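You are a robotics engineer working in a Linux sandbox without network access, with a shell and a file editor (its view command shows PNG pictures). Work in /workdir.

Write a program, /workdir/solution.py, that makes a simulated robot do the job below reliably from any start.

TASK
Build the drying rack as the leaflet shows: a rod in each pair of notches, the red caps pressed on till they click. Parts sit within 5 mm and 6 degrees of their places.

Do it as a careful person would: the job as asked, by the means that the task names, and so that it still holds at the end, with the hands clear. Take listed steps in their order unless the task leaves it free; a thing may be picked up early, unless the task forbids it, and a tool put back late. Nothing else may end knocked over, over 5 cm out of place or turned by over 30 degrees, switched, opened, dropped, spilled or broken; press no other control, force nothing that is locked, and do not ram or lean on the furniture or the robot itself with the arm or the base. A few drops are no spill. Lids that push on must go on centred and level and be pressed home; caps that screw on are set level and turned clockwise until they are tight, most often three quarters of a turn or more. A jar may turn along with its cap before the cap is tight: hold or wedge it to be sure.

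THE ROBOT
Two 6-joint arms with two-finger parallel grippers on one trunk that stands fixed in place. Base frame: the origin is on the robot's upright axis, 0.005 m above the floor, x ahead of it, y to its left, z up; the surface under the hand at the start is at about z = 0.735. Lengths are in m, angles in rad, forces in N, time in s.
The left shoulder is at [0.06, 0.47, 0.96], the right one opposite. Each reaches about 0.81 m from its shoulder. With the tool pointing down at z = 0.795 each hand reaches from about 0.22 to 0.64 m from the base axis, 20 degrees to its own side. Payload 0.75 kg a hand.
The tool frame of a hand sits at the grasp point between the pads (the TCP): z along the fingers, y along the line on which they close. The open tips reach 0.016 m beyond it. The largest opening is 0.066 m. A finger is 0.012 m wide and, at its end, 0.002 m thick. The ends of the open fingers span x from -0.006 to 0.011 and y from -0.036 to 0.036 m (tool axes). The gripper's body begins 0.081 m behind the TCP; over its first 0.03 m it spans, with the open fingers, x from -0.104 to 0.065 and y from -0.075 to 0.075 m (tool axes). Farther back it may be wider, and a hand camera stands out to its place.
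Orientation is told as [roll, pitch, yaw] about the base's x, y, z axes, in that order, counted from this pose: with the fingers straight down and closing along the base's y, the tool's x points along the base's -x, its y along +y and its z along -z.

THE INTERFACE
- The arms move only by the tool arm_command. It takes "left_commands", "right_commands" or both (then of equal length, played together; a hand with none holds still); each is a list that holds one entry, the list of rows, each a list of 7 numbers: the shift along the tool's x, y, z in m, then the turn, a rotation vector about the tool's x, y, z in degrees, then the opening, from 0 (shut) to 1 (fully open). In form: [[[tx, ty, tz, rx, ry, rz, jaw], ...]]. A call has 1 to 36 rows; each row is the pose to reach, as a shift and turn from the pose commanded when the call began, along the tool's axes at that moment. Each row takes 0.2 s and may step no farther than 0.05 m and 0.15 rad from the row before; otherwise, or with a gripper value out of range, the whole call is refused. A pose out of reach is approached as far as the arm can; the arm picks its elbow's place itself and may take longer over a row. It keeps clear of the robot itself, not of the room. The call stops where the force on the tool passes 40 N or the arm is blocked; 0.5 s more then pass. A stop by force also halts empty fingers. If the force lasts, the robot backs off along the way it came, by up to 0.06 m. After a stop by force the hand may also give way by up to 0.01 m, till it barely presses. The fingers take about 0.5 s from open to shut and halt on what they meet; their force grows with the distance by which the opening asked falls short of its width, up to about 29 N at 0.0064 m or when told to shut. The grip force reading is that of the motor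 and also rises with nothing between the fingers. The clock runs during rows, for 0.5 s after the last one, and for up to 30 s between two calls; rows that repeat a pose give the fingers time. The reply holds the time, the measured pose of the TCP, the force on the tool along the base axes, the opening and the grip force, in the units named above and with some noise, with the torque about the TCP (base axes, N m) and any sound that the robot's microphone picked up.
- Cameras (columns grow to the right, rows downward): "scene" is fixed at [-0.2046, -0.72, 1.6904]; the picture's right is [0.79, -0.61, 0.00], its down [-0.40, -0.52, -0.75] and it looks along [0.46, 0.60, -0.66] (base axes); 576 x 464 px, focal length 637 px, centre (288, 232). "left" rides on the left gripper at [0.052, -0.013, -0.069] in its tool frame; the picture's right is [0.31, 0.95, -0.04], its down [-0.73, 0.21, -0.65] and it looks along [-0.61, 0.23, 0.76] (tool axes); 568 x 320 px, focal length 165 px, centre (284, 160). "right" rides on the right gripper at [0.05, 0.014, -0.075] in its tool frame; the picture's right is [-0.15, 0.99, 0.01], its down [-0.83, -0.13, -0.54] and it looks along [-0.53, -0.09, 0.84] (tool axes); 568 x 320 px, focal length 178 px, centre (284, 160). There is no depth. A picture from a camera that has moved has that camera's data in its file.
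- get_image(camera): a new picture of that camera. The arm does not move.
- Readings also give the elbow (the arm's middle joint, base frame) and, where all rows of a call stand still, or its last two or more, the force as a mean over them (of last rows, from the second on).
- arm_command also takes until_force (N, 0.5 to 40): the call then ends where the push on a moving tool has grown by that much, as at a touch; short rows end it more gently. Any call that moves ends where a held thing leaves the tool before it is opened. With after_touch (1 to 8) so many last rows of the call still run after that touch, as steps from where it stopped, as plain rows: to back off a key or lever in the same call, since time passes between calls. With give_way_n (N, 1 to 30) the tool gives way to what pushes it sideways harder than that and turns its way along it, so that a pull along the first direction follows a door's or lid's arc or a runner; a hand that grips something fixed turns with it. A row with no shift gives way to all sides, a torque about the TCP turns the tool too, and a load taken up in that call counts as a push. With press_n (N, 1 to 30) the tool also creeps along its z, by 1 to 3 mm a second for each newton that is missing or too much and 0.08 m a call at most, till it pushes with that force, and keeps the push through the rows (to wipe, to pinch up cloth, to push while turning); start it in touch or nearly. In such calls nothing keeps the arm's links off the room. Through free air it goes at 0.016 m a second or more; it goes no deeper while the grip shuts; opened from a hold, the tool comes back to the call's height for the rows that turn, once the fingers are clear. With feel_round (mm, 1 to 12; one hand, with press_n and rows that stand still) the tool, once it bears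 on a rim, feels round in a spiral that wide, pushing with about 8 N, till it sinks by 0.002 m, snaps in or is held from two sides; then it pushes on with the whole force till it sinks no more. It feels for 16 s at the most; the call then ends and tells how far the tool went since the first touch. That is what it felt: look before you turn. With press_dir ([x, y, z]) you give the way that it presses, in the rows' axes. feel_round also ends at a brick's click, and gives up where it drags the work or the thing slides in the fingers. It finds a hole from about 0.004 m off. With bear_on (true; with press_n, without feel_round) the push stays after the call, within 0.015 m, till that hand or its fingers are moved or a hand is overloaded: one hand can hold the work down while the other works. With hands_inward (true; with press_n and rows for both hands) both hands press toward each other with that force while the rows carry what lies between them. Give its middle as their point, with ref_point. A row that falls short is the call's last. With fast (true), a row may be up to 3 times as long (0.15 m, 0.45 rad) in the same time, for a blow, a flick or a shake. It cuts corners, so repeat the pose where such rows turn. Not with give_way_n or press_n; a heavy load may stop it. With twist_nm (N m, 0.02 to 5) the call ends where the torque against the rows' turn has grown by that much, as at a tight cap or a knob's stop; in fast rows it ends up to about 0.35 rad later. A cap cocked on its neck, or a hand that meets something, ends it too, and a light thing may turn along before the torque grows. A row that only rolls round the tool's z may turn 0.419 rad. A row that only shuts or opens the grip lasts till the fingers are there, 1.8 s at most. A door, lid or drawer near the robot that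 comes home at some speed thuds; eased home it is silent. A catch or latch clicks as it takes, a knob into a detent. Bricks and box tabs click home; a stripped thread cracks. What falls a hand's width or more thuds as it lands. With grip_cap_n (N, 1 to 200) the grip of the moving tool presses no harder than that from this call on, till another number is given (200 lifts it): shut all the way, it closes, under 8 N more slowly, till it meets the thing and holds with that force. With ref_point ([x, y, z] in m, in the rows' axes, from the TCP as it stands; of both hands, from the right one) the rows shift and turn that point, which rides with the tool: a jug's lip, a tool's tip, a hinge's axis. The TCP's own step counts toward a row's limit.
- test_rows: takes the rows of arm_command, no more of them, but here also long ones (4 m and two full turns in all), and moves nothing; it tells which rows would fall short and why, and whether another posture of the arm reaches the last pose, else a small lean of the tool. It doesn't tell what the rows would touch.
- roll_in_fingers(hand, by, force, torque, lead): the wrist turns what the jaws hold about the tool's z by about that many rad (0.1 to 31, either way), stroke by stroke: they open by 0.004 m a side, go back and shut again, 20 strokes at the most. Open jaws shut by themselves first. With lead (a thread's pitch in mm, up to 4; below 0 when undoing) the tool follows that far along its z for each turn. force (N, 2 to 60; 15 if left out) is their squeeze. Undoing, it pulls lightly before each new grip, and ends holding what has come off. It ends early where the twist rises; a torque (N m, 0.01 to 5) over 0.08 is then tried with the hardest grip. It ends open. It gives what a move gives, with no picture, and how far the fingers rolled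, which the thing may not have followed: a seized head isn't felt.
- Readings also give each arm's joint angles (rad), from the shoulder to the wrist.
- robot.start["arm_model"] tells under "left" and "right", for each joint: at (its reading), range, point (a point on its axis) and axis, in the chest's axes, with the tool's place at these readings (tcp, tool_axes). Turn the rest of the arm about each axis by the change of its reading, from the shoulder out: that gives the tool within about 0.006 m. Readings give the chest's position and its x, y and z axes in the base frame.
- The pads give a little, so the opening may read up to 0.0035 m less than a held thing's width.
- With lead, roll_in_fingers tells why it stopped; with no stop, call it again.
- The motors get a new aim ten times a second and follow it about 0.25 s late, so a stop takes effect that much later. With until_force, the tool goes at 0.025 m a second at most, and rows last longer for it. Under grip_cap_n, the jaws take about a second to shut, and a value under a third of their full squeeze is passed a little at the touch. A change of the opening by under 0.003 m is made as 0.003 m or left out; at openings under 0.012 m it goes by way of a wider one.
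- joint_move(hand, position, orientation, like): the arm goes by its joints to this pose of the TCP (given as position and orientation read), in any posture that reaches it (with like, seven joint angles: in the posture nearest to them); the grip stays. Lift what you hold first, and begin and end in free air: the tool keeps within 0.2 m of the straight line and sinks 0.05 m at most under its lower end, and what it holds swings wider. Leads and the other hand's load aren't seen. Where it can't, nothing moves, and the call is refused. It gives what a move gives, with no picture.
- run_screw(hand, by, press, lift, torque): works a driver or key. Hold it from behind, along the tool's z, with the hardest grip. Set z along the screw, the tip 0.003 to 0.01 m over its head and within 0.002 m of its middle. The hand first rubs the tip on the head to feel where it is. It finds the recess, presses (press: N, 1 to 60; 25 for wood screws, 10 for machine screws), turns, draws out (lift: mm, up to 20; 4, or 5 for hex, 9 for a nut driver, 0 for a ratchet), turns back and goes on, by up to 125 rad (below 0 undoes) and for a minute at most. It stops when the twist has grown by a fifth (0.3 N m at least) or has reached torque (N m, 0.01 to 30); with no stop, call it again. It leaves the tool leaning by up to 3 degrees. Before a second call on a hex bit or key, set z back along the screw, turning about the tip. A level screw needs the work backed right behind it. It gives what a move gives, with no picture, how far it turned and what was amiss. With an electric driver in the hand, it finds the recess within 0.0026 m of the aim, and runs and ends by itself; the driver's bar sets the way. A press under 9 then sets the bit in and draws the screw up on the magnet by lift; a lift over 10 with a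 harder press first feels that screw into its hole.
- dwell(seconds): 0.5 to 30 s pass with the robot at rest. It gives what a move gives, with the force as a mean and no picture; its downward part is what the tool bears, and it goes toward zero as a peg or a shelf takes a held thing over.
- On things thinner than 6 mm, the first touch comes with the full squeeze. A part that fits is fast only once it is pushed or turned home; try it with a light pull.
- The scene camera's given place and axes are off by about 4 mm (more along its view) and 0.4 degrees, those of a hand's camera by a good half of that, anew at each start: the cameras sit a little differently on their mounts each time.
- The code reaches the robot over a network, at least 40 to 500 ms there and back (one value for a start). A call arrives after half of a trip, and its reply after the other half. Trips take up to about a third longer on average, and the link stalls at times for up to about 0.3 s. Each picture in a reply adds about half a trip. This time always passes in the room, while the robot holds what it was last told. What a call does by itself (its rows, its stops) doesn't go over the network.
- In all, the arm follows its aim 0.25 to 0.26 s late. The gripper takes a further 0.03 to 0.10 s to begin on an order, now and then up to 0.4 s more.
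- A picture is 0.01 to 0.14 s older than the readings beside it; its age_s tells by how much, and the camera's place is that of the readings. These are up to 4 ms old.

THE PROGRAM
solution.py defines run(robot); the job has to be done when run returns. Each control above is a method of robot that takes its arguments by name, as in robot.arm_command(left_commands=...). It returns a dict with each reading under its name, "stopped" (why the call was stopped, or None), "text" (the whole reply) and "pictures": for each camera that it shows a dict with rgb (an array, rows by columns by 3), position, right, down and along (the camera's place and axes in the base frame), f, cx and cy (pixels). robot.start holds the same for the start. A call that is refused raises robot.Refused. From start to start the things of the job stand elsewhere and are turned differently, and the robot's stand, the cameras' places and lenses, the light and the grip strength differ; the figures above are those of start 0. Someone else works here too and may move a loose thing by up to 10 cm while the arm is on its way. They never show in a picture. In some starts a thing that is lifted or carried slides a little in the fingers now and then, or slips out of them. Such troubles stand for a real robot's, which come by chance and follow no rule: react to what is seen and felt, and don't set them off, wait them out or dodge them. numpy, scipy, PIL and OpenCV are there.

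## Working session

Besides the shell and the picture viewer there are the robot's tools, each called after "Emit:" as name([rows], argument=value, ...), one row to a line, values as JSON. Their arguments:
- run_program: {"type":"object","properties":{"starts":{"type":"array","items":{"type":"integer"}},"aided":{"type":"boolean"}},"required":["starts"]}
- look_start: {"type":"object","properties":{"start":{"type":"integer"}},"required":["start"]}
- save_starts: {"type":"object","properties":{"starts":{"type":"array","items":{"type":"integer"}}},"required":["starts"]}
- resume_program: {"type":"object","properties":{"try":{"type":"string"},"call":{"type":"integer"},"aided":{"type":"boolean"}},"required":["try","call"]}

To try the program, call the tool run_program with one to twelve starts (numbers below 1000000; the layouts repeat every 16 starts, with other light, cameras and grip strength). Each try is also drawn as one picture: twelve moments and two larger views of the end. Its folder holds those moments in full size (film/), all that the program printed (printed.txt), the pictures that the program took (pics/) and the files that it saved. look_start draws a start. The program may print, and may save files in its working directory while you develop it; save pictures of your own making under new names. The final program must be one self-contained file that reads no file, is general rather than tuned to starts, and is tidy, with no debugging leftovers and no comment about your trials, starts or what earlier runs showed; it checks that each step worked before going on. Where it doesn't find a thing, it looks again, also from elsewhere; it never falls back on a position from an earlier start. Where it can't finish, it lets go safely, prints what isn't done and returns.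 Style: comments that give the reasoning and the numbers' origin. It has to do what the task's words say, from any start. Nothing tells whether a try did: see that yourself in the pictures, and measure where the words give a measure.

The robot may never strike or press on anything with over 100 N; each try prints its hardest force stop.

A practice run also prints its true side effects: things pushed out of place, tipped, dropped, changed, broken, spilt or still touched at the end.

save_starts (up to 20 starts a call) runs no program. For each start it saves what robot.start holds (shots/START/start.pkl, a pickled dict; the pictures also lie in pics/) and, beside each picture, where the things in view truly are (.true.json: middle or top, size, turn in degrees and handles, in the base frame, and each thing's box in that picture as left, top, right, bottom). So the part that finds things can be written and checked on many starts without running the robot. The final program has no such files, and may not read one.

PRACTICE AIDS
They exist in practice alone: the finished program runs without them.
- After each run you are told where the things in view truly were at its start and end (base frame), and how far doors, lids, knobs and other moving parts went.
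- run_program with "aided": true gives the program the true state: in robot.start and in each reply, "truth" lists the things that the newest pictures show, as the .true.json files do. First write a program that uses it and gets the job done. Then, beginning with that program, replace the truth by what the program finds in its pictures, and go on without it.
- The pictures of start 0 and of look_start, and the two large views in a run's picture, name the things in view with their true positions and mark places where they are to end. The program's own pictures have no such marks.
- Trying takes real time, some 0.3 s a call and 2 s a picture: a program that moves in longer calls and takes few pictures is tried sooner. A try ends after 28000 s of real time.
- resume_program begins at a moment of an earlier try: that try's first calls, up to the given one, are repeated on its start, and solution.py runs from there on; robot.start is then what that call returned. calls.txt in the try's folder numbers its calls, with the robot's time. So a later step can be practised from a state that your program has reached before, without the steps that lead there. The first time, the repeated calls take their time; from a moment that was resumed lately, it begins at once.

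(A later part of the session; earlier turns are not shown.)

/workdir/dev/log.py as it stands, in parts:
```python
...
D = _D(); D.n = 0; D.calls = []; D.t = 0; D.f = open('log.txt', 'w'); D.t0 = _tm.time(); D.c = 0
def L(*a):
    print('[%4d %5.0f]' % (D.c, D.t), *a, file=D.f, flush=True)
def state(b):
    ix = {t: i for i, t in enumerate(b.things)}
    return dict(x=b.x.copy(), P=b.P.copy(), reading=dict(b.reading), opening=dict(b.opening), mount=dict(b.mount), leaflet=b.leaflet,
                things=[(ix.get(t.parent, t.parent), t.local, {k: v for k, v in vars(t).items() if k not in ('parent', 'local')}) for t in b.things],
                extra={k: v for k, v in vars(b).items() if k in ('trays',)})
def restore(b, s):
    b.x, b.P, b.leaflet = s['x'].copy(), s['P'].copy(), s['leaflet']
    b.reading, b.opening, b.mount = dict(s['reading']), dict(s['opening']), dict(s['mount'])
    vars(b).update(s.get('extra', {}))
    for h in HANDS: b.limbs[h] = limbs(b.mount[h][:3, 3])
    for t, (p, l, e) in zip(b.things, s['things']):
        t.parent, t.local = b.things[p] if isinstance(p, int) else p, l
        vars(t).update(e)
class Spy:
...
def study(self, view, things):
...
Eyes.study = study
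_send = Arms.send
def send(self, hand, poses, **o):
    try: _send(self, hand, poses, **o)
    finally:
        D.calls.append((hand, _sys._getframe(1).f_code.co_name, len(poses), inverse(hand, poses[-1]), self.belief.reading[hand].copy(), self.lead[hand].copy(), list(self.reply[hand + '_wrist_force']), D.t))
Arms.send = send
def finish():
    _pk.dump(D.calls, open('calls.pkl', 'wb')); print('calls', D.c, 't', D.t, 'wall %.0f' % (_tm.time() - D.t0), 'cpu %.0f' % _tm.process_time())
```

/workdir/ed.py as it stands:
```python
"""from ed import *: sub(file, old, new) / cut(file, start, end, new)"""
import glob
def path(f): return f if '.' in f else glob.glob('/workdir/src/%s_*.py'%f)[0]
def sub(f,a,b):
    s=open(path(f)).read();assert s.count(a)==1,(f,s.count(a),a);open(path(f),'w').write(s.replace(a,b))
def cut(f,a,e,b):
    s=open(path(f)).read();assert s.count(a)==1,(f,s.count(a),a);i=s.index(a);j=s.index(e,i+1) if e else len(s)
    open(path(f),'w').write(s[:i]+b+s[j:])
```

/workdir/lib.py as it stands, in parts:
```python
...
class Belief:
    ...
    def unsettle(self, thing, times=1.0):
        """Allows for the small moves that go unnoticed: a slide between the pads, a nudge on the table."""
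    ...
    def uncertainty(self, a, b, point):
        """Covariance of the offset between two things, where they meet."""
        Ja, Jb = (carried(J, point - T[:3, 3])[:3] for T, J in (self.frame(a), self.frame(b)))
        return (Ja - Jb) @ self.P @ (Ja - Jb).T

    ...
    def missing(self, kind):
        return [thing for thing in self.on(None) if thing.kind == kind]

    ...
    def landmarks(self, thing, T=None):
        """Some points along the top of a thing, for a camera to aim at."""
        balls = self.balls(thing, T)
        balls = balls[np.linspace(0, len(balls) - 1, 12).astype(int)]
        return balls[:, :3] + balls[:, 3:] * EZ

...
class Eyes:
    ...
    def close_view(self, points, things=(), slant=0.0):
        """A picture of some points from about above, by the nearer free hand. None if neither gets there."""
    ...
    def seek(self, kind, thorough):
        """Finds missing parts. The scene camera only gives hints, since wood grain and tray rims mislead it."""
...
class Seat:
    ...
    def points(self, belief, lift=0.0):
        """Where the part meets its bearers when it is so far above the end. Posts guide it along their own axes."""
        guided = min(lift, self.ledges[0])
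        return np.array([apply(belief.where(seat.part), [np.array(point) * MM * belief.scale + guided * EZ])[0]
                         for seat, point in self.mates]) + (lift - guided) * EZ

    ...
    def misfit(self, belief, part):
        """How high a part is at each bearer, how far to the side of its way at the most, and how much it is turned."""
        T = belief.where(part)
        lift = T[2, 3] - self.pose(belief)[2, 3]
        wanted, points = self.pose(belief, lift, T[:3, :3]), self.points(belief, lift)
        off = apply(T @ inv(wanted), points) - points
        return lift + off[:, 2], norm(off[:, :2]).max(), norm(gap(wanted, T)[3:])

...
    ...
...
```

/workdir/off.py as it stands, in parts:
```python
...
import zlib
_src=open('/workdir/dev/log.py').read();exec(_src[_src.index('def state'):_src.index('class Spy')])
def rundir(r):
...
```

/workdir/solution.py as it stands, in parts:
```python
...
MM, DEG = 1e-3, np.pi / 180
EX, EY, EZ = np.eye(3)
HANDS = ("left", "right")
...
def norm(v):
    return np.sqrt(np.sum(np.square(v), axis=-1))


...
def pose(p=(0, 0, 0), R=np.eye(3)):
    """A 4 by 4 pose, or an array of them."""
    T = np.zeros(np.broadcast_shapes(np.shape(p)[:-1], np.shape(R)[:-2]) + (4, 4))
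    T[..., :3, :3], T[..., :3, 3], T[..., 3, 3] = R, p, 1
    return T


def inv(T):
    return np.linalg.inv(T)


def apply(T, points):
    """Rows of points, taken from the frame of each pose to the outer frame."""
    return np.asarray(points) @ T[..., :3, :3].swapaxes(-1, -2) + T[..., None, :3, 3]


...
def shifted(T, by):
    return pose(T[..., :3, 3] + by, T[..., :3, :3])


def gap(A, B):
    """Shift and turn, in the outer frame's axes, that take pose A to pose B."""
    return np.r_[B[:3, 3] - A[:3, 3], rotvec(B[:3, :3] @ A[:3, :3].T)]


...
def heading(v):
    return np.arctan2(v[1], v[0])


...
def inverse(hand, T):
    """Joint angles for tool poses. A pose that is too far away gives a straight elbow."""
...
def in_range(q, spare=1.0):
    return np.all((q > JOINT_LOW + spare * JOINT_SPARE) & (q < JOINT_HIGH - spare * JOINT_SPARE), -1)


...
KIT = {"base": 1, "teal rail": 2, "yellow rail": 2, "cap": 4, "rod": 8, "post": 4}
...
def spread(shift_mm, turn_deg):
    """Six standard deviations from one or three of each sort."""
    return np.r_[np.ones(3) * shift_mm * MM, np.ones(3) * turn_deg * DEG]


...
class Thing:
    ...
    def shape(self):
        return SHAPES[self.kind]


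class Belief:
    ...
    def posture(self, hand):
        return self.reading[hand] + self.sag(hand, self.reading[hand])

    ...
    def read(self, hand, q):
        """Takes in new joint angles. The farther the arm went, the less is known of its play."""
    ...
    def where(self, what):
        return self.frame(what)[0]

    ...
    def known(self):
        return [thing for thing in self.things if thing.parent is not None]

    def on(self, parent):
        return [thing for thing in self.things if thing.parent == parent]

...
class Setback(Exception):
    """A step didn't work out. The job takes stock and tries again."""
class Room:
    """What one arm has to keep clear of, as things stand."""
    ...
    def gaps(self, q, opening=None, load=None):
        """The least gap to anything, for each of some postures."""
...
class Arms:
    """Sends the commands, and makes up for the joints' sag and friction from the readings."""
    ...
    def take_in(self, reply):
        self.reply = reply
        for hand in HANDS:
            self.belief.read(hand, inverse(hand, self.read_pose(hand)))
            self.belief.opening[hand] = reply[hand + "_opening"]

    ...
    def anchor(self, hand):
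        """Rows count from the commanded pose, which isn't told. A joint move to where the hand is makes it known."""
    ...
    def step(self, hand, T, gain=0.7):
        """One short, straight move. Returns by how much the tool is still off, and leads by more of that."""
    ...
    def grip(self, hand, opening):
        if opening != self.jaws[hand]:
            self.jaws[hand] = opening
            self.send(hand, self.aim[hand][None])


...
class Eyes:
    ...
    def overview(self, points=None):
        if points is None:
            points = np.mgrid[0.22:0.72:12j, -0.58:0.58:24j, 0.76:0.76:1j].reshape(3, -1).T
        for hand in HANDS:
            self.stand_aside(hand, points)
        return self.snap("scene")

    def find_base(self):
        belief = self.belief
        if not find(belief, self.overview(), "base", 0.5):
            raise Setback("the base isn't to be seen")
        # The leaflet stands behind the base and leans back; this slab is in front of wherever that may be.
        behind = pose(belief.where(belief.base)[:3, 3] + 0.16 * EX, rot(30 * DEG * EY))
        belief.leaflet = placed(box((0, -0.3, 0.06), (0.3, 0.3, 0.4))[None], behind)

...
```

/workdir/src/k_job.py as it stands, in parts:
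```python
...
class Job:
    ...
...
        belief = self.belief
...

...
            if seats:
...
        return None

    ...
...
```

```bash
                 [POST_LENGTH - COLLAR, SHOULDER_HEIGHT - COLLAR], 2.4, 5) for pair in ends]
    yellow = [Seat("yellow rail", [(post, (0, 0, SHOULDER_HEIGHT)) for post in pair],
                   [POST_LENGTH - SHOULDER_HEIGHT], 2.4, 5) for pair in ends]
    caps = [Seat("cap", [(post, (0, 0, SHOULDER_HEIGHT + BAR))], [POST_LENGTH - SHOULDER_HEIGHT - BAR], 2.2, 30)
            for post in posts]
    lower, upper = ([Seat("rod", [(rail, (x, 0, BAR + 6)) for rail in rails], [TOOTH - BAR], 6, 1) for x in NOTCHES]
                    for rails in (teal, yellow))
    return [posts, teal, lower, yellow, caps, upper]
E
cat > src/i_plan.py <<'E'


# ---------------------------------------------------------------- choosing grips

PAD = np.array([1.5, 0, 9.5]) * MM  # where on the pads a part is held: the tips then reach 6.5 mm past its middle
STANDOFF = 0.055                    # where a hand waits and looks, back along its fingers
TIPS = np.array([(x, y, 16) for x in (-4, 7) for y in (-1000, 1000)]) * MM  # y in half openings
# The gripper as a few balls (x, y, z, radius), to tell quickly whether two of them fit on one part.
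GRIPPER = np.array([(1, 0, 6, 20), (0, 0, -20, 34), (0, 0, -55, 47), (0, 50, -94, 38), (0, -50, -94, 38),
                    (0, 0, -140, 58), (0, 0, -200, 60), (-80, 0, -115, 45), (48, 0, -77, 36)]) * MM


class Grips:
    """The ways to hold one kind of part, as poses of the tool in the part's frame, and the part's symmetries."""

    def __init__(self, belief, kind):
        shape = SHAPES[kind]
        across, down = rot(-90 * DEG * EY), rot(np.pi * EX)
        self.twins = pose(R=turns(EZ, np.arange(24) * np.pi / 12 if shape.is_round else [0, np.pi]))
        leans = range(-45, 46, 15)
        # The spots along posts and rods lie between the cradles that carry them in the trays.
        if kind == "post":
            spots = [((0, 0, s), across, range(-42, 43, 7)) for s in (54, 62, 112, 126)]
        elif kind == "rod":
            spots = [((0, 0, s), across, leans) for s in (0, 32, 64)]
            self.twins = np.r_[self.twins, self.twins @ pose(R=down)]
        elif kind == "cap":
            spots = [((0, 0, 10), down, range(0, 181, 15))]
        else:  # from above, from the side and from below; the teeth are as high as the bar is wide
            spots = [((x, 0, 10.5), down, leans) for x in (0, 36, 76)]
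            spots += [((x, 0, 11), rot(90 * DEG * EX), leans) for x in (-36, 0, 36)]
            spots += [((x, 0, 8), np.eye(3), (-30, 0, 30)) for x in (0, 76)]
        grips = [(pose(np.array(spot) * MM * belief.scale, R @ rot(lean * DEG * EY) @ rot(facing * EZ))
                  @ pose(-PAD - shallow * MM * EZ), 0.3 * np.sin(lean * DEG) ** 2 + 0.5 * shallow)
                 for spot, R, angles in spots for lean in angles for facing in (0, np.pi)
                 for shallow in ((0, 3.2) if kind in ("post", "rod") and not lean else (0,))]  # off the bare table
        self.width = shape.width * belief.scale
        self.opening = self.width + (0.013 if shape.is_round else 0.009)
        balls, edges = shape.balls * belief.scale, shape.edges[:, :3] * belief.scale
        grips = [(H, cost) for H, cost in grips if all(self.roomy(belief.limbs[hand], H, balls, edges) for hand in HANDS)]
        self.holds = np.array([H for H, _ in grips])
        lever = norm(apply(self.holds, [PAD])[:, 0] - balls[:, :3].mean(0))
        self.effort = np.array([cost for _, cost in grips]) + 5 * lever
        self.passing = np.array([self.shared(H).min(1) for H in self.holds])

    def roomy(self, arm, hold, balls, edges):
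        """Whether only the pads touch a part that is held so."""
        links, edges = [hold] * 3, edges[abs(apply(inv(hold), edges)[:, 1]) > self.width / 2 + MM]
        for limb in (limb for limb in arm if limb.link == 2):
            body = placed(limb.solid[None], limb.frame(links, self.width - 0.008))
            gaps = outside(body, edges) - 0.002 if limb.finger else outside(body, balls[:, :3]) - balls[:, 3] - 0.007
            if np.any(gaps < 0):
                return False
        return True

    def shared(self, hold):
        """The cost of taking a part over from that hold, by each hold and twin. Hands best come from opposite sides."""
        others = inv(hold) @ self.twins @ self.holds[:, None]
        balls = apply(others, GRIPPER[:, :3])
        gaps = (norm(balls[..., None, :] - GRIPPER[:, :3]) - GRIPPER[:, 3] - GRIPPER[:, 3:]).min((-1, -2))
        return np.where(gaps > 0.01, 2 + 0.4 * others[..., 2, 2] + np.exp(-gaps / 0.015), np.inf)


def way_out(belief, part):
    """Shifts that lift a part clear. One whose end lies under the robot's plate is first drawn out lengthwise."""
    balls = belief.balls(part)
    under = 0.215 - balls[:, 0].min()  # the plate reaches to 0.19 m
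    along = unit((balls[balls[:, 0].argmax(), :3] - balls[balls[:, 0].argmin(), :3]) * (1, 1, 0) + 1e-4 * EX)
    if under < 0:
        return [0.025 * EZ, 0.06 * EZ]
    out = under * (along / along[0] if along[0] > 0.6 else EX)
    return [0.017 * EZ, out + 0.017 * EZ, out + 0.06 * EZ]


def rate(belief, grips, hand, part, T, shifts, holds=None):
    """The cost of each hold and twin on a part at T: the hand comes and goes along its fingers, or with the shifts."""
    spare = 1.0 if holds is None else 0.5  # a hold that is already taken isn't given up for a hair's breadth
    tools = T @ grips.twins @ (grips.holds if holds is None else holds)[:, None]
    stations = [tools @ pose(-back * EZ) for back in (0, 0.02, STANDOFF)] + [shifted(tools, by) for by in shifts]
    q = inverse(hand, shifted(np.array(stations), -belief[hand, "stand"]))
    read = q - belief[hand, "zero"]
    balls = belief.balls(part, T)
    tips = apply(tools, TIPS * (1, grips.opening / 2 + 0.002, 1))[..., 2].min(-1)
    floor = min((balls[:, 2] - balls[:, 3]).min(), belief.table + 0.005)  # a tray's floor is 5 mm thick, its rim 13 high
    ok = in_range(read, spare).all(0) & (abs(q - q[0]).max((0, -1)) < 0.9) & (tips > floor + 1.5 * MM * spare)
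    gaps, room = np.full(ok.shape, Room.FAR), Room(belief, hand, [part], other_arm=False)
    for postures in q:
        if ok.any():
            gaps[ok] = np.minimum(gaps[ok], room.gaps(postures[ok], grips.opening))
            ok &= gaps > (3 * spare - 2.5) * MM
    low = (belief.table + 0.014 - tips).clip(0, 0.01)
    return np.where(ok, 0.4 * strain(read).max(0) + 1.5 * np.exp(-gaps.clip(0) / 0.004) + 30 * low, np.inf)


def best(costs):
    return np.unravel_index(np.argmin(costs), costs.shape)


class Plan:
    """The cheapest way to bring a part to a seat: which hand holds it how, and whether it has to change hands."""

    def __init__(self, belief, grips, part, seat):
        self.belief, self.grips, self.part, self.seat = belief, grips, part, seat
        # After a setback chance has a say, so that the same thing isn't tried again and again.
        effort = grips.effort + min(1.5, 0.4 * seat.setbacks) * DICE.random(len(grips.holds))
        direct = {hand: effort + self.placing(hand).min(1) for hand in HANDS}
        self.to_go = direct
        for _ in range(3):
            self.to_go = {hand: np.minimum(direct[hand], effort + (grips.passing + self.to_go[OTHER[hand]]).min(1))
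                          for hand in HANDS}

    def placing(self, hand, holds=None):
        """A hold is the better, the nearer its camera is to where the part has to go in."""
        belief, seat = self.belief, self.seat
        T = seat.pose(belief)
        lifts = np.linspace(0, seat.hover, int(seat.hover / 0.04) + 2)[1:, None] * EZ
        cameras = (self.grips.holds if holds is None else holds) @ belief.mount[hand]
        distance = norm(apply(inv(T @ cameras), seat.points(belief))).max(1)
        return rate(belief, self.grips, hand, self.part, T, lifts, holds) + 0.012 * distance[:, None] / seat.leeway

    def picking(self, T=None):
        """Cost, hand and hold for taking the part up from where it lies, or from T."""
        belief, grips, choices = self.belief, self.grips, []
        shifts = way_out(belief, self.part) if T is None else [0.06 * EZ]
        for hand in HANDS:
            costs = rate(belief, grips, hand, self.part, belief.where(self.part) if T is None else T, shifts)
            costs += self.to_go[hand][:, None] + min(0.6, 0.2 * self.seat.setbacks) * DICE.random(costs.shape)
            i, j = best(costs)
            choices.append((costs[i, j], hand, grips.twins[j] @ grips.holds[i]))
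        return min(choices, key=lambda choice: choice[0])

    def setting(self):
        """Cost and the part's orientation for setting it in with the hold that it is in."""
        costs = self.placing(self.part.parent, inv(self.part.local)[None])[0]
        return costs.min(), (self.seat.pose(self.belief) @ self.grips.twins[costs.argmin()])[:3, :3]

    def passing(self):
        return self.grips.shared(inv(self.part.local)) + self.to_go[OTHER[self.part.parent]][:, None]

    def meeting(self):
        """Where the giving hand holds the part out, and the taking hand's hold: low, over the middle of the table."""
        belief, part, n = self.belief, self.part, 2500
        giver, taker = part.parent, OTHER[part.parent]
        costs = self.passing()
        i, j = np.unravel_index(np.argsort(costs, None)[:80], costs.shape)
        holds = self.grips.twins[j] @ self.grips.holds[i]
        spots = DICE.uniform((0.3, -0.15, 0.08), (0.55, 0.15, 0.36), (n, 3)) + belief.table * EZ
        R = axes_along(unit(spots - SHOULDER[giver]) - 0.3 * EZ + 0.5 * DICE.normal(size=(n, 3)), DICE.normal(size=(n, 3)))
        offers = pose(spots - R @ belief.balls(part, part.local)[:, :3].mean(0), R)
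        q = inverse(giver, shifted(offers, -belief[giver, "stand"]))
        keep = np.flatnonzero(in_range(q - belief[giver, "zero"]))[:700]
        keep = keep[Room(belief, giver, other_arm=False).gaps(q[keep]) > 0.035]
        tools = {giver: offers[keep, None], taker: offers[keep, None] @ part.local @ holds}
        total = costs[i, j] + (2 * norm(spots[keep] - belief.middle(belief.base))
                               + 0.06 * abs(q[keep] - belief.posture(giver)).max(1))[:, None]
        for hand in HANDS:
            read = inverse(hand, np.array([tools[hand], tools[hand] @ pose(-STANDOFF * EZ)])) - belief[hand, "zero"]
            smooth = in_range(read).all(0) & (abs(read[0] - read[1]).max(-1) < 0.6)
            total = total + np.where(smooth, 0.5 * strain(read).max(0), np.inf)
        room = Room(belief, taker, [part], other_arm=False)
        fixed = room.balls
        for a, b in zip(*np.unravel_index(np.argsort(total, None)[:300], total.shape)):
            way = inverse(taker, np.array([tools[taker][a, b] @ pose(-back * EZ) for back in (0, STANDOFF)]))
            room.balls = fixed
            if total[a, b] < np.inf and room.gaps(way, Arms.FULL_OPENING).min() > 0.03:
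                room.balls = belief.arm_balls(giver, q[keep[a]])
                if room.gaps(way, self.grips.opening).min() > 0.012:
                    return offers[keep[a]], holds[b]
        raise Setback("no room to pass the %s from hand to hand" % part.kind)
E
cat > src/j_hands.py <<'E'


# ---------------------------------------------------------------- handling

class Hands:
    """Takes parts up, passes them over and sets them in, with a look before and after each move that matters."""

    NEAR = 0.023  # back from the grip by this much, the fingertips are just clear of a part

    def __init__(self, belief, arms, eyes):
        self.belief, self.arms, self.eyes = belief, arms, eyes

    def check_hold(self, hand, part):
        """The pads give, so that the opening reads up to 3.5 mm less than the part is wide."""
        if not -0.0055 < self.belief.opening[hand] - part.shape.width * self.belief.scale < 0.002:
            raise Setback("the %s isn't properly in the %s hand" % (part.kind, hand))

    def back_off(self, hand, opening):
        """Opens just enough, and leaves along the fingers."""
        self.arms.ease(hand)
        self.arms.grip(hand, opening)
        self.belief.loosen(hand)
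        T = self.belief.where(hand)
        for back in (self.NEAR, STANDOFF):
            self.arms.step(hand, T @ pose(-back * EZ), 0)

    def take(self, hand, part, grips, hold):
        """Closes a hand on a part that lies somewhere or is held out by the other hand."""
        belief, arms = self.belief, self.arms

        def tool(back):
            return belief.where(part) @ hold @ pose(-back * EZ)

        wide = Room(belief, hand).gaps(inverse(hand, tool(STANDOFF)), Arms.FULL_OPENING)[0] > 0.012
        arms.grip(hand, Arms.FULL_OPENING if wide else grips.opening)
        arms.travel(hand, tool(STANDOFF))
        belief.unsettle(part)
        for _ in range(2):
            if not self.eyes.look(hand, [part]):
                raise Setback("the %s isn't where it was seen" % part.kind, part)
            arms.grip(hand, grips.opening)
            arms.settle(hand, tool(self.NEAR), 1.3 * MM, [PAD], 4)
        try:
            arms.settle(hand, tool(0), MM, [PAD], 3)
            if arms.off(hand, tool(0), [PAD]) > 3 * MM:
                raise Setback("the fingers don't get round the %s" % part.kind)
            arms.grip(hand, 0)
            self.check_hold(hand, part)
        except Setback:
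            self.back_off(hand, grips.opening)
            raise
        # Closing has centred the part and squared it between the pads.
        slip = gap(pose(PAD), inv(belief.where(hand)) @ tool(0) @ pose(PAD)) * (1, 0, 1, 0, 1, 0)
        T = belief.where(hand) @ advanced(pose(PAD), slip) @ pose(-PAD) @ inv(hold)
        belief.put(part, hand, T, spread((1.5, 0.8, 1.5), (0.6, 1.2, 0.6)), belief.where(hand))

    def pick(self, hand, part, grips, hold):
        self.eyes.stand_aside(OTHER[hand])
        self.take(hand, part, grips, hold)
        T = self.belief.where(hand)
        for by in way_out(self.belief, part):
            self.arms.step(hand, shifted(T, by))
        self.check_hold(hand, part)

    def pass_over(self, part, grips, offer, hold):
        giver = part.parent
        self.eyes.stand_aside(OTHER[giver])
        self.arms.travel(giver, offer)
        self.check_hold(giver, part)
        self.belief.unsettle(part)
        for camera in ("scene", giver):
            self.eyes.look(camera, [part])
        self.take(OTHER[giver], part, grips, hold)
        self.back_off(giver, grips.opening + 0.008)

    def measure(self, part, seat, accuracy, cameras):
        """Looks, from more sides if need be, until it is known to within accuracy how a part stands to its seat."""
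        belief, seen = self.belief, set()
        things = list(dict.fromkeys([belief.base, *seat.bearers, part]))
        for views_left in (3, 2, 1, 0):
            for camera in cameras:
                seen |= self.eyes.look(camera, things)
            lift = np.clip(seat.misfit(belief, part)[0].mean(), 0, seat.hover)
            doubts = [(*np.linalg.eigh(belief.uncertainty(part, bearer, point)), point)
                      for bearer, point in zip(seat.bearers, seat.points(belief, min(lift, seat.ledges[0])))]
            variances, axes, worst = max(doubts, key=lambda doubt: doubt[0][2])
            unseen = [thing for thing in (part, *seat.bearers) if thing not in seen]
            if not views_left or not unseen and variances[2] < (accuracy * (1.6 - 0.2 * views_left)) ** 2:
                break
            hand = min((hand for hand in HANDS if not belief.on(hand)), key=lambda hand: norm(worst - SHOULDER[hand]))
            spots = np.r_[seat.points(belief, seat.ledges[0] if part.kind == "post" else min(lift, seat.ledges[0])),
                          [worst] * (len(doubts) - 1) or np.zeros((0, 3))]
            points = np.r_[(spots + np.linspace(-0.01, 0.03, 5)[:, None, None] * EZ).reshape(-1, 3),
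                           belief.landmarks(part)[::3]]
            found = self.eyes.vantage(hand, points, things, 0.11, lambda q, sight: -0.3 * abs(sight @ axes[:, 2]))
            cameras = [hand] if found else []
        if unseen:
            raise Setback("the %s isn't where it should be" % unseen[0].kind, unseen[0])

    def sink(self, hand, part, seat, tool):
        """Lowers a part in short steps until it goes no farther: gently on a ledge, firmly once it is inside."""
        belief, push = self.belief, 0.0
        height = seat.misfit(belief, part)[0].mean()
        for _ in range(45):
            inside = height < seat.ledges[-1] - 3 * MM
            most = seat.force if inside else min(seat.force, 3)
            stride = np.clip(abs(height - np.r_[seat.ledges, 0]).min() - 2 * MM, 3 * MM, 14 * MM)
            self.arms.step(hand, tool(height - stride), min(push, most))
            self.check_hold(hand, part)
            height, before = seat.misfit(belief, part)[0].mean(), height
            if height < -0.0005 * seat.force - (0.02 if seat.kind == "post" else 0):
                break
            if before - height > 1.5 * MM:
                push *= 0.6 if height > 0.012 else 1
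            elif push >= most:
                break
            else:
                push = 1.7 * push + 1.5

    def fit(self, part, grips, seat, like):
        """Carries a held part to its seat, lines it up by the pictures, pushes it home and lets go."""
        belief, arms, hand = self.belief, self.arms, part.parent
        miss = np.zeros(3)

        def tool(lift):
            return shifted(seat.pose(belief, lift, like), miss) @ inv(part.local)

        def line_up(lift):
            mouths = apply(inv(tool(lift)), seat.points(belief, lift))
            arms.settle(hand, tool(lift), 0.4 * seat.leeway, mouths)

        self.eyes.stand_aside(OTHER[hand])
        arms.travel(hand, tool(seat.hover))
        belief.bound_for[hand] = inverse(hand, np.array([tool(seat.hover / 2), tool(0), tool(0) @ pose(-STANDOFF * EZ)]))
        for thing in {part, belief.base, *seat.bearers}:
            belief.unsettle(thing)
        self.measure(part, seat, 0.35 * seat.leeway, ("scene", hand))
        lift = seat.ledges[0] + 0.005
        for attempt in range(6):
            line_up(lift)
            belief.unsettle(part, 0.3)
            self.measure(part, seat, 0.3 * seat.leeway, HANDS if seat.leeway < 0.004 else ("scene", hand))
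            line_up(lift)
            self.sink(hand, part, seat, tool)
            arms.ease(hand)
            belief.loosen(hand)
            for thing in {part, belief.base, *seat.bearers}:
                belief.unsettle(thing, 0.7)
            self.measure(part, seat, 1.5 * MM, HANDS if seat.leeway < 0.004 else ("scene", hand))
            heights, aside, _ = seat.misfit(belief, part)
            if heights.mean() < 3 * MM and aside < max(3 * MM, 0.6 * seat.leeway):
                break
            # What the pictures get wrong they get wrong again, so each new try is aimed a little differently.
            miss = np.r_[DICE.normal(size=2), 0] * 0.3 * MM * attempt
            lift = min([ledge for ledge in seat.ledges if ledge > heights.max() - 0.006], default=seat.ledges[0]) + 0.005
            arms.step(hand, shifted(belief.where(hand), (lift - heights.min()) * EZ), 0)
        else:
            raise Setback("the %s doesn't go in" % part.kind)
        T = belief.where(part)
        self.back_off(hand, grips.opening)
        belief.put(part, belief.base, advanced(T, gap(T, seat.pose(belief, 0, T[:3, :3])) / 2), spread((2, 2, 3), 1.5))
        seat.part, belief.bound_for[hand] = part, []
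        if not part.shape.is_round and T[:3, 0] @ seat.pose(belief)[:3, 0] < 0:
            belief.put(part, belief.base, belief.where(part) @ grips.twins[1], spread((2, 2, 3), 1.5))
E
cat > src/k_job.py <<'E'


# ---------------------------------------------------------------- the job

class Job:
    def __init__(self, robot):
        self.belief = Belief()
        self.arms = Arms(robot, self.belief)
        self.eyes = Eyes(robot, self.belief, self.arms)
        self.hands = Hands(self.belief, self.arms, self.eyes)
        self.steps = rack(self.belief)
        self.seats = [seat for step in self.steps for seat in step]
        self.grips = {}
        self.trays = np.zeros((0, 2))  # where parts lay at first

    def survey(self):
        belief = self.belief
        self.eyes.calibrate()
        for kind in list(KIT)[1:]:
            self.eyes.seek(kind, thorough=False)
        self.grips = {kind: Grips(belief, kind) for kind in list(KIT)[1:]}
        self.trays = np.concatenate([self.trays] + [belief.balls(part)[:, :2] for part in belief.on("table")])

    def next_seat(self):
        for step in self.steps:
            seats = [seat for seat in step if not seat.done]
            if seats:
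                return max(seats, key=lambda seat: (seat.part is not None, seat.pose(self.belief)[0, 3]))
        return None

    def choose(self, seat):
        """A loose part for the seat: the one in hand, else the nearest, and after setbacks the others in turn."""
        belief = self.belief
        loose = [part for part in belief.known() if part.kind == seat.kind and all(s.part is not part for s in self.seats)]
        if not loose:
            self.eyes.overview()
            self.eyes.seek(seat.kind, thorough=True)
            raise Setback("a %s had to be searched for" % seat.kind)
        loose.sort(key=lambda part: min(norm(belief.middle(part) - shoulder) for shoulder in SHOULDER.values()))
        return next((part for part in loose if part.parent != "table"), loose[seat.setbacks // 2 % len(loose)])

    def stopover(self, plan):
        """A cap is too small for two hands. It is set down on the mat or the bare table, where both reach it."""
        belief, part = self.belief, plan.part
        B = belief.where(belief.base)
        spots = DICE.uniform((-220, -220, 0), (220, 220, 0), (1500, 3))
        on_mat, off_base = np.all(abs(spots) < (90, 72, 1), 1), np.any(abs(spots) > (180, 135, 1), 1)
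        spots[on_mat, 2] = MAT_TOP
        world = apply(B, spots * MM * belief.scale)
        edges = ConvexHull(np.r_[self.trays, belief.balls(belief.base)[:, :2]]).equations  # there is table at least here
        bare = (world[:, :2] @ edges[:, :2].T + edges[:, 2]).max(1) < -0.005
        bare &= cKDTree(self.trays).query(world[:, :2])[0] > 0.06
        others = np.concatenate([belief.balls(other) for other in belief.known() if other is not part])
        free = cKDTree(others[:, :2]).query(world[:, :2])[0] > 0.035
        reach = np.max([norm(world - shoulder) for shoulder in SHOULDER.values()], 0)
        order = [i for i in np.argsort(reach) if free[i] and (on_mat[i] or off_base[i] and bare[i])]
        choices = []
        for i in order[:30:6]:
            seat = Seat(part.kind, [(self.seats[0].mates[0][0], spots[i])])
            there = Plan(belief, plan.grips, part, seat)
            cost = there.setting()[0] if part.parent in HANDS else there.picking()[0]
            choices.append((cost + plan.picking(seat.pose(belief))[0], seat))
        cost, seat = min(choices, key=lambda choice: choice[0], default=(np.inf, None))
        if cost == np.inf:
            raise Setback("no way to bring the %s to its place" % part.kind)
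        return seat

    def bring(self, part, seat):
        grips = self.grips[part.kind]
        plan = Plan(self.belief, grips, part, seat)
        for _ in range(8):
            if part.parent not in HANDS:
                cost, hand, hold = plan.picking()
                if cost < np.inf:
                    self.hands.pick(hand, part, grips, hold)
                    continue
            else:
                cost, like = plan.setting()
                if plan.passing().min() < cost:
                    self.hands.pass_over(part, grips, *plan.meeting())
                    continue
                if cost < np.inf:
                    return self.hands.fit(part, grips, seat, like)
            self.bring(part, self.stopover(plan))
        raise Setback("no hold that sets the %s in" % part.kind)

    def fill(self, seat):
        if not seat.part:
            self.bring(self.choose(seat), seat)
        self.hands.measure(seat.part, seat, 1.2 * MM, (*HANDS, "scene"))
        seat.done = seat.holds_home(self.belief, seat.part)
        if not seat.done:
            seat.part = None
            raise Setback("the %s isn't home" % seat.kind)
E
cat > t_plan.py <<'E'
"""feasibility of all plans from the true layouts"""
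from off import *
def world(s):
    b,V=fresh(start(s));T=truth(s);tb=[t for t in T if 'base' in t['name']][0];k=tb['size'][0]/.29
    b.x[b.slot['scale']]=np.log(k);b.x[b.slot['table']]=tb['foot_top_z'][0]-.738;z=spread(.1,.01)
    for t in T:
        kind=[n for n in KIT if all(w in t['name'].split() for w in n.split())][0];th=b.missing(kind)[0];R=rot(t['yaw']*DEG*EZ);c=np.array(t['centre'])
        if kind in('post','rod'): R=R@rot(90*DEG*EX)*1;R=R@rot(np.pi*EX) if kind=='post' else R;P=pose(c-(kind=='post')*.098*k*R[:,2],R)
        else:
            if 'rail' in kind: R=R@rot(90*DEG*EZ)
            P=pose([*c[:2],t['foot_top_z'][0]],R)
        b.put(th,'table',P,z)
    rods=sorted([t for t in b.known() if t.kind=='rod'],key=lambda t:b.middle(t)[1])
    b.put(b.missing('rod')[0],'table',shifted(b.where(rods[-1]),b.middle(rods[-1])-b.middle(rods[-2])),z)
    ps=sorted([t for t in b.known() if t.kind=='post' or 'rail' in t.kind],key=lambda t:b.middle(t)[0]);a,e=b.middle(ps[0]),b.middle(ps[-1]);n=np.cross(unit((e-a)*[1,1,0]),EZ)
    for f in (0,.4,.75,1): p=a+f*(e-a)+n*.125*k;b.put(b.missing('cap')[0],'table',pose([*p[:2],b.table+.005]),z)
    return b
def descr(H):
    return 'at%s z%s x%s'%((apply(H,[PAD])[0]/MM).round().astype(int),H[:3,2].round(1),H[:3,0].round(1))
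if __name__=='__main__':
  for s in map(int,sys.argv[1:]):
    b=world(s);j=Job.__new__(Job);j.belief=b;j.steps=rack(b);j.seats=sum(j.steps,[]);t0=time.time()
    j.grips={k:Grips(b,k) for k in list(KIT)[1:]};j.trays=np.concatenate([b.balls(p)[:,:2] for p in b.on('table')]);o='%d %s'%(s,b.where(b.base)[:2,3]);last=None
    while (seat:=j.next_seat()):
        part=j.choose(seat);g=j.grips[part.kind];p=Plan(b,g,part,seat);c,h,H=p.picking();w=h[0]
        if c==np.inf and part.kind=='cap':
            try: st=j.stopover(p);b.put(part,'table',st.pose(b),spread(0,0));c,h,H=p.picking();w='_'+h[0]
            except Setback: pass
        if c<np.inf:
            part.parent,part.local=h,inv(H)
            while p.passing().min()<p.setting()[0]:
                try: X,H=p.meeting()
                except Setback: w+='!';break
                h=OTHER[h];part.parent,part.local=h,inv(H);w+=h[0]
            if 'rail' in part.kind: w+='(%s%d)'%('side' if abs(H[2,1])>.5 else 'top',apply(H,[PAD])[0,0]/MM)
            if 'post' in part.kind: w+='(%d%s)'%(apply(H,[PAD])[0,2]/MM,'v^'[int(H[2,0]>0)])
        o+=(' | ' if part.kind!=last else ' ')+'%s%.1f'%(w,c);last=part.kind
        b.put(part,b.base,seat.pose(b),spread(0,0));seat.part=part;seat.done=True
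    print(o,'%.0fs'%(time.time()-t0),flush=True)
E
export OMP_NUM_THREADS=1; python -c "
from tr import *
print([t for t in truth(3) if 'rail' in t['name']][0])
from t_plan import *
b=world(3)
for t in b.known()[::2]: print(t.kind,b.where(t)[:3,3],b.where(t)[:3,0],b.where(t)[:3,2])
for k in list(KIT)[1:]: g=Grips(b,k);print(k,len(g.holds),np.isfinite(g.passing).mean())
"; python t_plan.py 3
```

```text
{'name': 'teal notched rail', 'centre': [0.467, -0.405, 0.765], 'size': [0.023, 0.199, 0.023], 'yaw': 174.0, 'tilt': 0, 'foot_top_z': [0.753, 0.777], 'box': [212, 94, 314, 122]}
base [ 0.48 -0.1   0.75] [-0.12 -0.99  0.  ] [0. 0. 1.]
teal rail [ 0.42 -0.4   0.75] [0.1  0.99 0.  ] [0. 0. 1.]
yellow rail [ 0.38 -0.4   0.75] [0.07 1.   0.  ] [0. 0. 1.]
cap [ 0.44 -0.54  0.75] [1. 0. 0.] [0. 0. 1.]
cap [ 0.62 -0.56  0.75] [1. 0. 0.] [0. 0. 1.]
rod [0.53 0.31 0.77] [-0.07 -1.    0.  ] [-1.    0.07  0.  ]
rod [0.53 0.24 0.77] [-0.07 -1.    0.  ] [-1.    0.07  0.  ]
rod [0.53 0.17 0.77] [-0.07 -1.    0.  ] [-1.    0.07  0.  ]
rod [0.54 0.38 0.77] [0.07 1.   0.  ] [ 1.   -0.07  0.  ]
post [ 0.6  -0.32  0.77] [-0.99  0.1   0.  ] [-0.1  -0.99 -0.  ]
post [ 0.52 -0.31  0.77] [-0.99  0.1   0.  ] [-0.1  -0.99 -0.  ]
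teal rail 84 0.3018707482993197
yellow rail 84 0.3018707482993197
cap 26 0.0
rod 37 0.5602629656683711
post 99 0.3069074584226099
3 [ 0.48 -0.1 ] | r(118v)1.0 r(118v)0.9 r(118v)1.0 r(118v)1.1 | rl(side-38)3.8 r(top38)1.5 | l1.1 l0.9 l0.8 l0.7 | rl(side0)3.7 r(top0)1.2 | linf r1.6 r2.3 r1.4 | l1.1 l0.9 l0.8 l0.7 21s
```

```bash
cd /workdir && export OMP_NUM_THREADS=1; (python t_plan.py 0 1 2 4 5 6 7 > tmp/p1.txt 2>&1 &) ; sleep 1; python t_plan.py 8 9 10 11 12 13 14 15 2>&1; cat tmp/p1.txt
```

```text
8 [ 0.56 -0.14] | r(107v)1.3 r(107v)1.0 r(107v)1.0 r(107v)1.0 | rl(top-72)5.2 r(top34)1.7 | lr3.0 lr3.1 l1.5 l1.1 | rl(side-34)4.7 r(top0)1.2 | linf r1.6 linf r1.4 | lr3.0 lr3.1 l1.3 l1.2 23s
9 [0.49 0.06] | r(107v)1.0 rl(120v)3.2 r(107v)1.0 r(107v)1.2 | r(top72)3.7 rl(side34)4.0 | l1.0 l0.7 l0.8 l0.8 | r(top0)1.6 rl(side34)3.6 | linf _l2.4 r1.5 _l2.1 | l0.9 l0.9 l0.8 l0.8 29s
10 [0.53 0.05] | r(110v)1.4 rl(124v)3.2 r(110v)1.5 r(110v)1.8 | r(top75)3.3 rl(side0)3.7 | l1.1 l1.1 l1.0 l0.9 | r(top0)1.9 rl(side-35)3.6 | linf _l2.5 r1.7 r2.4 | l1.1 l1.1 l0.9 l1.0 24s
11 [0.46 0.  ] | r(105v)1.0 r(105v)1.3 r(105v)1.1 r(105v)1.5 | r(top33)1.9 rl(side0)4.1 | l1.3 l1.2 l1.0 l0.9 | r(top0)1.4 rl(side-33)3.6 | r1.7 _l2.4 r1.4 r2.3 | l1.1 l1.2 l0.9 l0.7 23s
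12 [0.52 0.  ] | rl(125v)3.1 r(111v)0.9 r(111v)1.2 r(111v)1.1 | rl(side0)4.0 r(top-75)2.2 | l1.0 l1.0 l0.5 l0.8 | rl(side0)3.7 r(top0)1.4 | linf r1.9 _l2.2 r1.5 | l0.8 l0.9 l0.7 l0.5 20s
13 [0.57 0.03] | r(109v)1.6 rl(123v)3.5 r(109v)1.4 r(109v)3.5 | r(top74)3.8 rl(side35)3.7 | l1.3 l1.2 l1.1 l1.0 | r(top35)2.0 rl(side0)3.7 | linf _l2.9 r1.7 linf | l1.1 l1.0 l1.0 l0.7 22s
14 [ 0.55 -0.03] | rl(131v)3.0 r(117v)0.9 r(117v)1.0 r(117v)1.0 | rl(side0)3.9 r(top79)2.7 | l1.1 l0.9 l0.8 l0.6 | rl(side0)3.6 r(top0)1.3 | linf r2.0 _l2.3 r1.4 | l1.1 l0.9 l0.8 l0.8 23s
15 [ 0.5  -0.12] | r(106v)1.2 r(106v)1.0 r(51v)1.4 r(106v)1.1 | rl(side0)4.0 r(top34)1.8 | lr3.0 l1.3 l1.0 l0.9 | rl(side0)3.7 r(top0)1.2 | linf r1.6 _l2.8 r1.6 | l1.7 l1.2 l0.9 l0.8 23s
0 [0.42 0.14] | r(105v)1.1 rl(118v)3.4 r(105v)1.2 r(118v)2.2 | rl(top-71)5.7 rl(side-33)4.0 | l0.9 l0.8 l1.0 l1.0 | r(top-71)2.1 rl(side-33)3.6 | _l3.3 _l2.0 r1.6 _l2.0 | l0.9 l1.0 l0.9 l1.0 28s
1 [0.52 0.03] | rl(123v)3.1 r(109v)1.0 r(109v)1.4 r(109v)0.9 | rl(side0)3.8 r(top74)3.8 | l0.9 l0.9 l0.8 l0.7 | rl(side0)3.6 r(top0)1.3 | _l3.2 r2.0 _l2.0 r1.5 | l0.9 l0.9 l0.7 l0.7 27s
2 [0.4  0.17] | r(105v)1.2 rl(118v)3.5 r(105v)1.3 r(105v)3.5 | lr(side-33)4.8 rl(side0)4.0 | l1.0 l1.0 l1.0 l1.0 | r(top-33)1.9 rl(side33)3.7 | _l3.0 _l2.1 r1.8 _l2.1 | l1.0 l1.1 l0.8 l0.7 28s
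4 [ 0.52 -0.  ] | rl(123v)3.1 r(110v)0.9 r(110v)1.1 r(110v)1.0 | rl(side0)3.9 r(top-35)2.0 | l1.0 l0.9 l0.7 l0.7 | rl(side0)3.7 r(top0)1.4 | linf r1.7 _l2.3 r1.4 | l0.9 l0.9 l0.6 l0.6 20s
5 [ 0.57 -0.06] | rl(126v)3.1 r(112v)0.9 r(112v)1.0 r(112v)0.9 | rl(side0)3.7 r(top-76)2.5 | lr2.9 l1.2 l1.0 l1.0 | rl(side0)3.7 r(top0)1.4 | linf r2.0 r3.3 r1.5 | lr2.9 l1.1 l0.9 l0.7 21s
6 [ 0.51 -0.05] | r(105v)1.4 r(105v)0.9 r(105v)1.1 r(105v)1.0 | rl(side0)4.6 r(top-33)1.8 | l1.1 l1.0 l0.8 l0.8 | rl(side0)3.7 r(top0)1.3 | linf r1.6 _l2.4 r1.4 | l1.1 l1.0 l0.8 l0.7 24s
7 [ 0.48 -0.  ] | r(106v)1.1 r(120v)1.7 r(106v)1.4 r(120v)4.2 | r(top72)2.6 rl(side0)3.8 | l1.2 l1.2 l1.2 l1.1 | r(top0)1.6 r(top72)2.4 | r2.1 _l2.8 r1.5 r2.0 | l1.1 l1.2 l1.0 l0.9 18s
```

```bash
cd /workdir && cat > tmp/e.py <<'E'
import sys; sys.path.insert(0,'.')
from ed import *
sub('i','spots = [((0, 0, 10), down, range(0, 181, 15))]','spots = [((0, 0, 10 + min(lean / 25, 2)), down, [lean]) for lean in (*range(0, 60, 8), 90, 132, 180)]')
cut('i','''        """A hold is the better''','    def picking','''        """A hold is the better, the nearer its camera is to where the part goes in, and if it sees that place."""
        belief, seat = self.belief, self.seat
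        T = seat.pose(belief)
        lifts = np.linspace(0, seat.hover, int(seat.hover / 0.04) + 2)[1:, None] * EZ
        tools = T @ (self.grips.holds if holds is None else holds)
        rays = apply(inv(tools), seat.points(belief, -0.01)) - belief.mount[hand][:3, 3]
        # The picture is clear from its upper edge to the fingertips.
        blind = np.all((rays[..., 0] > 0.15 * rays[..., 2]) | (rays[..., 0] < -0.5 * rays[..., 2]), 1)
        sight = (0.012 * norm(rays).max(1) + 0.001 * blind * (len(seat.mates) == 1)) / seat.leeway
        return rate(belief, self.grips, hand, self.part, T, lifts, holds) + sight[:, None]

''')
E
python tmp/e.py
cat >> src/k_job.py <<'E'

    def forget(self, thing):
        thing.parent = None
        for seat in self.seats:
            if seat.part is thing or seat.part and None in seat.bearers:
                seat.part, seat.done = None, False

    def get_clear(self, hand):
        """After a setback: gives up a part that is gone, and moves off whatever the hand is close to."""
        belief, arms = self.belief, self.arms
        belief.bound_for[hand] = []
        for part in belief.on(hand):
            if not self.hands.holds(hand, part):
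                self.forget(part)
        if hand in arms.astray:
            arms.anchor(hand)
        if not belief.on(hand) and not arms.jaws[hand]:
            arms.grip(hand, max(0.03, belief.opening[hand] + 0.01))
        room = Room(belief, hand)
        for _ in range(7):
            T = belief.where(hand)
            ways = np.array([shifted(T, 0.02 * EZ)] + [T @ pose(-0.02 * EZ)] * (not belief.on(hand)))
            q = inverse(hand, shifted(ways, -belief[hand, "stand"]))
            if room.gaps(belief.posture(hand))[0] > 0.012 or not in_range(q, 0).any():
                break
            arms.step(hand, ways[(room.gaps(q) + in_range(q, 0)).argmax()], 0)

    def take_stock(self, suspects):
        """Checks everything in the scene camera, looks closely at what is in doubt, and searches for what is gone."""
        belief, eyes = self.belief, self.eyes
        for hand in HANDS:
            self.get_clear(hand)
        view = eyes.overview()
        belief.unsettle(belief.base, 3)
        if any(fit.support < eyes.TRUSTED for fit in eyes.study(view, [belief.base]).values()):
            eyes.find_base()
        fits = eyes.study(eyes.last["scene"], belief.known()[1:])
        for thing in belief.known()[1:]:
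            if thing.parent not in HANDS and (thing in suspects or thing in fits and fits[thing].support < eyes.TRUSTED):
                belief.unsettle(thing, 2)
                view = eyes.close_view(belief.landmarks(thing), [thing], 0.8)
                if view and any(fit.support < 0.55 for fit in eyes.study(view, [thing]).values()):
                    self.forget(thing)
        for kind in list(KIT)[1:]:
            eyes.seek(kind, thorough=False)

    def work(self):
        """Fills seat after seat. Gives the reason why it had to give up, or None."""
        setback = None
        for _ in range(60):
            seat = self.seats[0]
            try:
                if not self.grips:
                    self.survey()
                elif setback:
                    self.take_stock(setback.args[1:])
                while seat := self.next_seat():
                    self.fill(seat)
                return None
            except (Setback, self.arms.robot.Refused) as error:
                setback = error
                print("Trying again:", error.args[0])
                seat.setbacks += 1
                if seat.setbacks > 12:
                    break
        return setback.args[0]
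E
cat > tmp/e.py <<'E'
import sys; sys.path.insert(0,'.')
from ed import *
cut('j','    def check_hold','    def back_off','''    def holds(self, hand, part):
        """The pads give, so that the opening reads up to 3.5 mm less than the part is wide."""
        return -0.0055 < self.belief.opening[hand] - part.shape.width * self.belief.scale < 0.002

    def check_hold(self, hand, part):
        if not self.holds(hand, part):
            raise Setback("the %s isn't properly in the %s hand" % (part.kind, hand), part)

''')
cut('dev/log.py','_send = Arms.send',None,'''_send = Arms.send
def send(self, hand, poses, **o):
    try: _send(self, hand, poses, **o)
    finally:
        r = self.reply
        D.calls.append((hand, _sys._getframe(2).f_code.co_name, len(poses), inverse(hand, poses[-1]), self.belief.reading[hand].copy(), self.trim[hand].copy(), list(r[hand + '_wrist_force']) + list(r[hand + '_moment']), D.t, D.c, r[hand + '_opening']))
Arms.send = send
def finish():
    _pk.dump(D.calls, open('calls.pkl', 'wb')); print('calls', D.c, 't', D.t, 'wall %.0f' % (_tm.time() - D.t0), 'cpu %.0f' % _tm.process_time(), 'pics', D.n)
def wrap_(cls, name, before=None, after=None):
    f = getattr(cls, name)
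    def g(self, *a, **k):
        if before: before(self, *a, **k)
        try: r = f(self, *a, **k)
        except Setback as e:
            if not hasattr(e, 'logged'): e.logged = 1; L('SETBACK in', name, e.args[0])
            raise
        if after: after(r, self, *a, **k)
        return r
    setattr(cls, name, g)
def nm(b, t): return '%s%d' % (t.kind[:4], b.things.index(t))
def descr(H): return 'at%s z%s x%s' % ((apply(H, [PAD])[0] / MM).round().astype(int), H[:3, 2].round(1), H[:3, 0].round(1))
def f1(v): return '[' + ' '.join('%.1f' % x for x in np.ravel(v)) + ']'
def _stepped(r, s, hand, T, push=None):
    L('    step', hand[0], 'z%.1f' % ((s.belief.where(hand)[2, 3] - s.belief.table) / MM), 'off', f1(gap(s.belief.where(hand), T) / spread(1, 1)), '' if push is None else 'push %.1f' % push, 'F', f1(s.reply[hand + '_wrist_force']), 'o%.1f' % (s.belief.opening[hand] / MM))
wrap_(Arms, 'step', None, _stepped)
wrap_(Arms, 'travel', None, lambda r, s, hand, T: L('   travel', hand[0], _sys._getframe(2).f_code.co_name, f1(T[:3, 3] * 100), 'q', f1(s.belief.reading[hand]), 'off %.1f' % (norm(gap(s.belief.where(hand), T)[:3]) / MM)))
wrap_(Hands, 'take', lambda s, hand, part, grips, hold: L(' TAKE', hand, nm(s.belief, part), descr(hold), 'toolz', f1((s.belief.where(part) @ hold)[:3, 2])),
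      lambda r, s, hand, part, grips, hold: L('  took o%.1f' % (s.belief.opening[hand] / MM), 'grip', s.arms.reply[hand + '_grip_force']))
wrap_(Hands, 'fit', lambda s, part, grips, seat, like: L(' FIT', part.parent, nm(s.belief, part)))
def _measured(r, s, part, seat, *a):
    b = s.belief; h, aside, turn = seat.misfit(b, part)
    L('  measured', nm(b, part), 'h', f1(h / MM), 'aside %.1f turn %.1f' % (aside / MM, turn / DEG), 'sd', f1([np.sqrt(np.diag(b.uncertainty(part, m, p))) / MM for m, p in zip(seat.bearers, seat.points(b, seat.ledges[0]))]), descr(inv(part.local)) if part.parent in HANDS else '')
wrap_(Hands, 'measure', None, _measured)
wrap_(Eyes, 'seek', None, lambda r, s, kind, thorough: L(' SEEK', kind, thorough, 'missing', len(s.belief.missing(kind))) if s.belief.missing(kind) or thorough else 0)
def _fill(j, seat):
    b = j.belief; ix = {t: i for i, t in enumerate(b.things)}; a = j.arms
    L('SEAT', j.seats.index(seat), seat.kind, f1(seat.pose(b)[:3, 3] * 100), 'base', f1(b.where(b.base)[:3, 3] / MM), '%.1f' % (heading(b.where(b.base)[:3, 0]) / DEG), 'scale %.4f' % b.scale)
    _pk.dump(dict(b=state(b), seats=[(ix.get(s.part), s.done, s.setbacks) for s in j.seats], trays=j.trays, arms=(a.aim, a.jaws, a.trim, a.astray), c=D.c, n=D.n), open('c%05d.pkl' % D.c, 'wb'))
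    if sum(s.done for s in j.seats) >= STOP or sum(s.setbacks for s in j.seats) > MAXSET: raise StopIteration
wrap_(Job, 'fill', _fill)
wrap_(Job, 'take_stock', lambda j, s: L('STOCK'))
wrap_(Job, 'survey')
wrap_(Job, 'forget', lambda j, t: L(' FORGET', nm(j.belief, t)))
STOP, MAXSET, RESUME = 99, 99, None
def run(robot):
    import traceback, base64, zlib
    robot = Spy(robot); j = Job(robot)
    if RESUME:
        s = _pk.loads(zlib.decompress(base64.b64decode(RESUME))); b = j.belief; restore(b, s['b']); a = j.arms
        a.aim, a.jaws, a.trim, a.astray = s['arms']; j.trays = s['trays']; D.c += s['c']; D.n = s['n']; a.take_in(robot.start)
        for seat, (p, d, n) in zip(j.seats, s['seats']): seat.part, seat.done, seat.setbacks = None if p is None else b.things[p], d, 0
        j.grips = {kind: Grips(b, kind) for kind in list(KIT)[1:]}
    try: print('gave up:', j.work())
    except StopIteration: pass
    except Exception: L(traceback.format_exc()); print(traceback.format_exc()[-700:])
    print('done', sum(s.done for s in j.seats)); finish()
''')
E
python tmp/e.py
cat > build.py <<'E'
"""build.py            -> final file
build.py dev [STOP=n] [MAXSET=n] [resume=RUN:START:CALL] [extra.py]"""
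import sys,glob,base64,zlib
def source(dev,last='y'):
    fs=sorted(glob.glob('/workdir/src/[a-%s]_*.py'%last))
    s=''.join(open(f).read() for f in fs)
    for d in dev:
        if d.startswith('resume='):
            r,st,c=d[7:].split(':');f=glob.glob('/workdir/runs/%03d_start%s*/c%05d.pkl'%(int(r),st,int(c)))[0]
            s+='\nRESUME=%r\n'%base64.b64encode(zlib.compress(open(f,'rb').read()))
        elif '=' in d: s+='\n'+d+'\n'
        else: s+='\n\n'+open('/workdir/'+('dev/log.py' if d=='dev' else d)).read()
    return s
if __name__=='__main__':
    s=source(sys.argv[1:],'z');compile(s,'solution.py','exec')
    open('/workdir/solution.py','w').write(s)
E
export OMP_NUM_THREADS=1; python t_plan.py 13 8 ; python build.py dev STOP=2 MAXSET=1; head -8 runs/009*/calls.txt
```

```text
13 [0.57 0.03] | r(109v)2.2 rl(52v)3.8 r(109v)2.0 r(109v)4.0 | r(top74)3.8 rl(side35)3.8 | l1.3 l1.2 l1.1 l1.0 | r(top35)2.0 rl(side35)3.7 | linf _l2.5 r1.6 _l2.2 | l1.1 l1.0 l1.0 l0.7 28s
8 [ 0.56 -0.14] | r(59v)1.7 r(59v)1.4 r(59v)1.5 r(59v)1.2 | rl(top-72)5.2 r(top34)1.8 | lr3.0 lr3.1 l1.5 l1.1 | rl(side-34)4.7 r(top0)1.3 | linf r1.6 _l2.5 r1.5 | lr3.0 lr3.1 l1.3 l1.2 30s
1 0.2 s get_image
2 0.5 s get_image
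3 1.0 s get_image
4 2.1 s joint_move
5 5.0 s arm_command
6 6.0 s joint_move
7 8.8 s arm_command
8 9.0 s get_image
```

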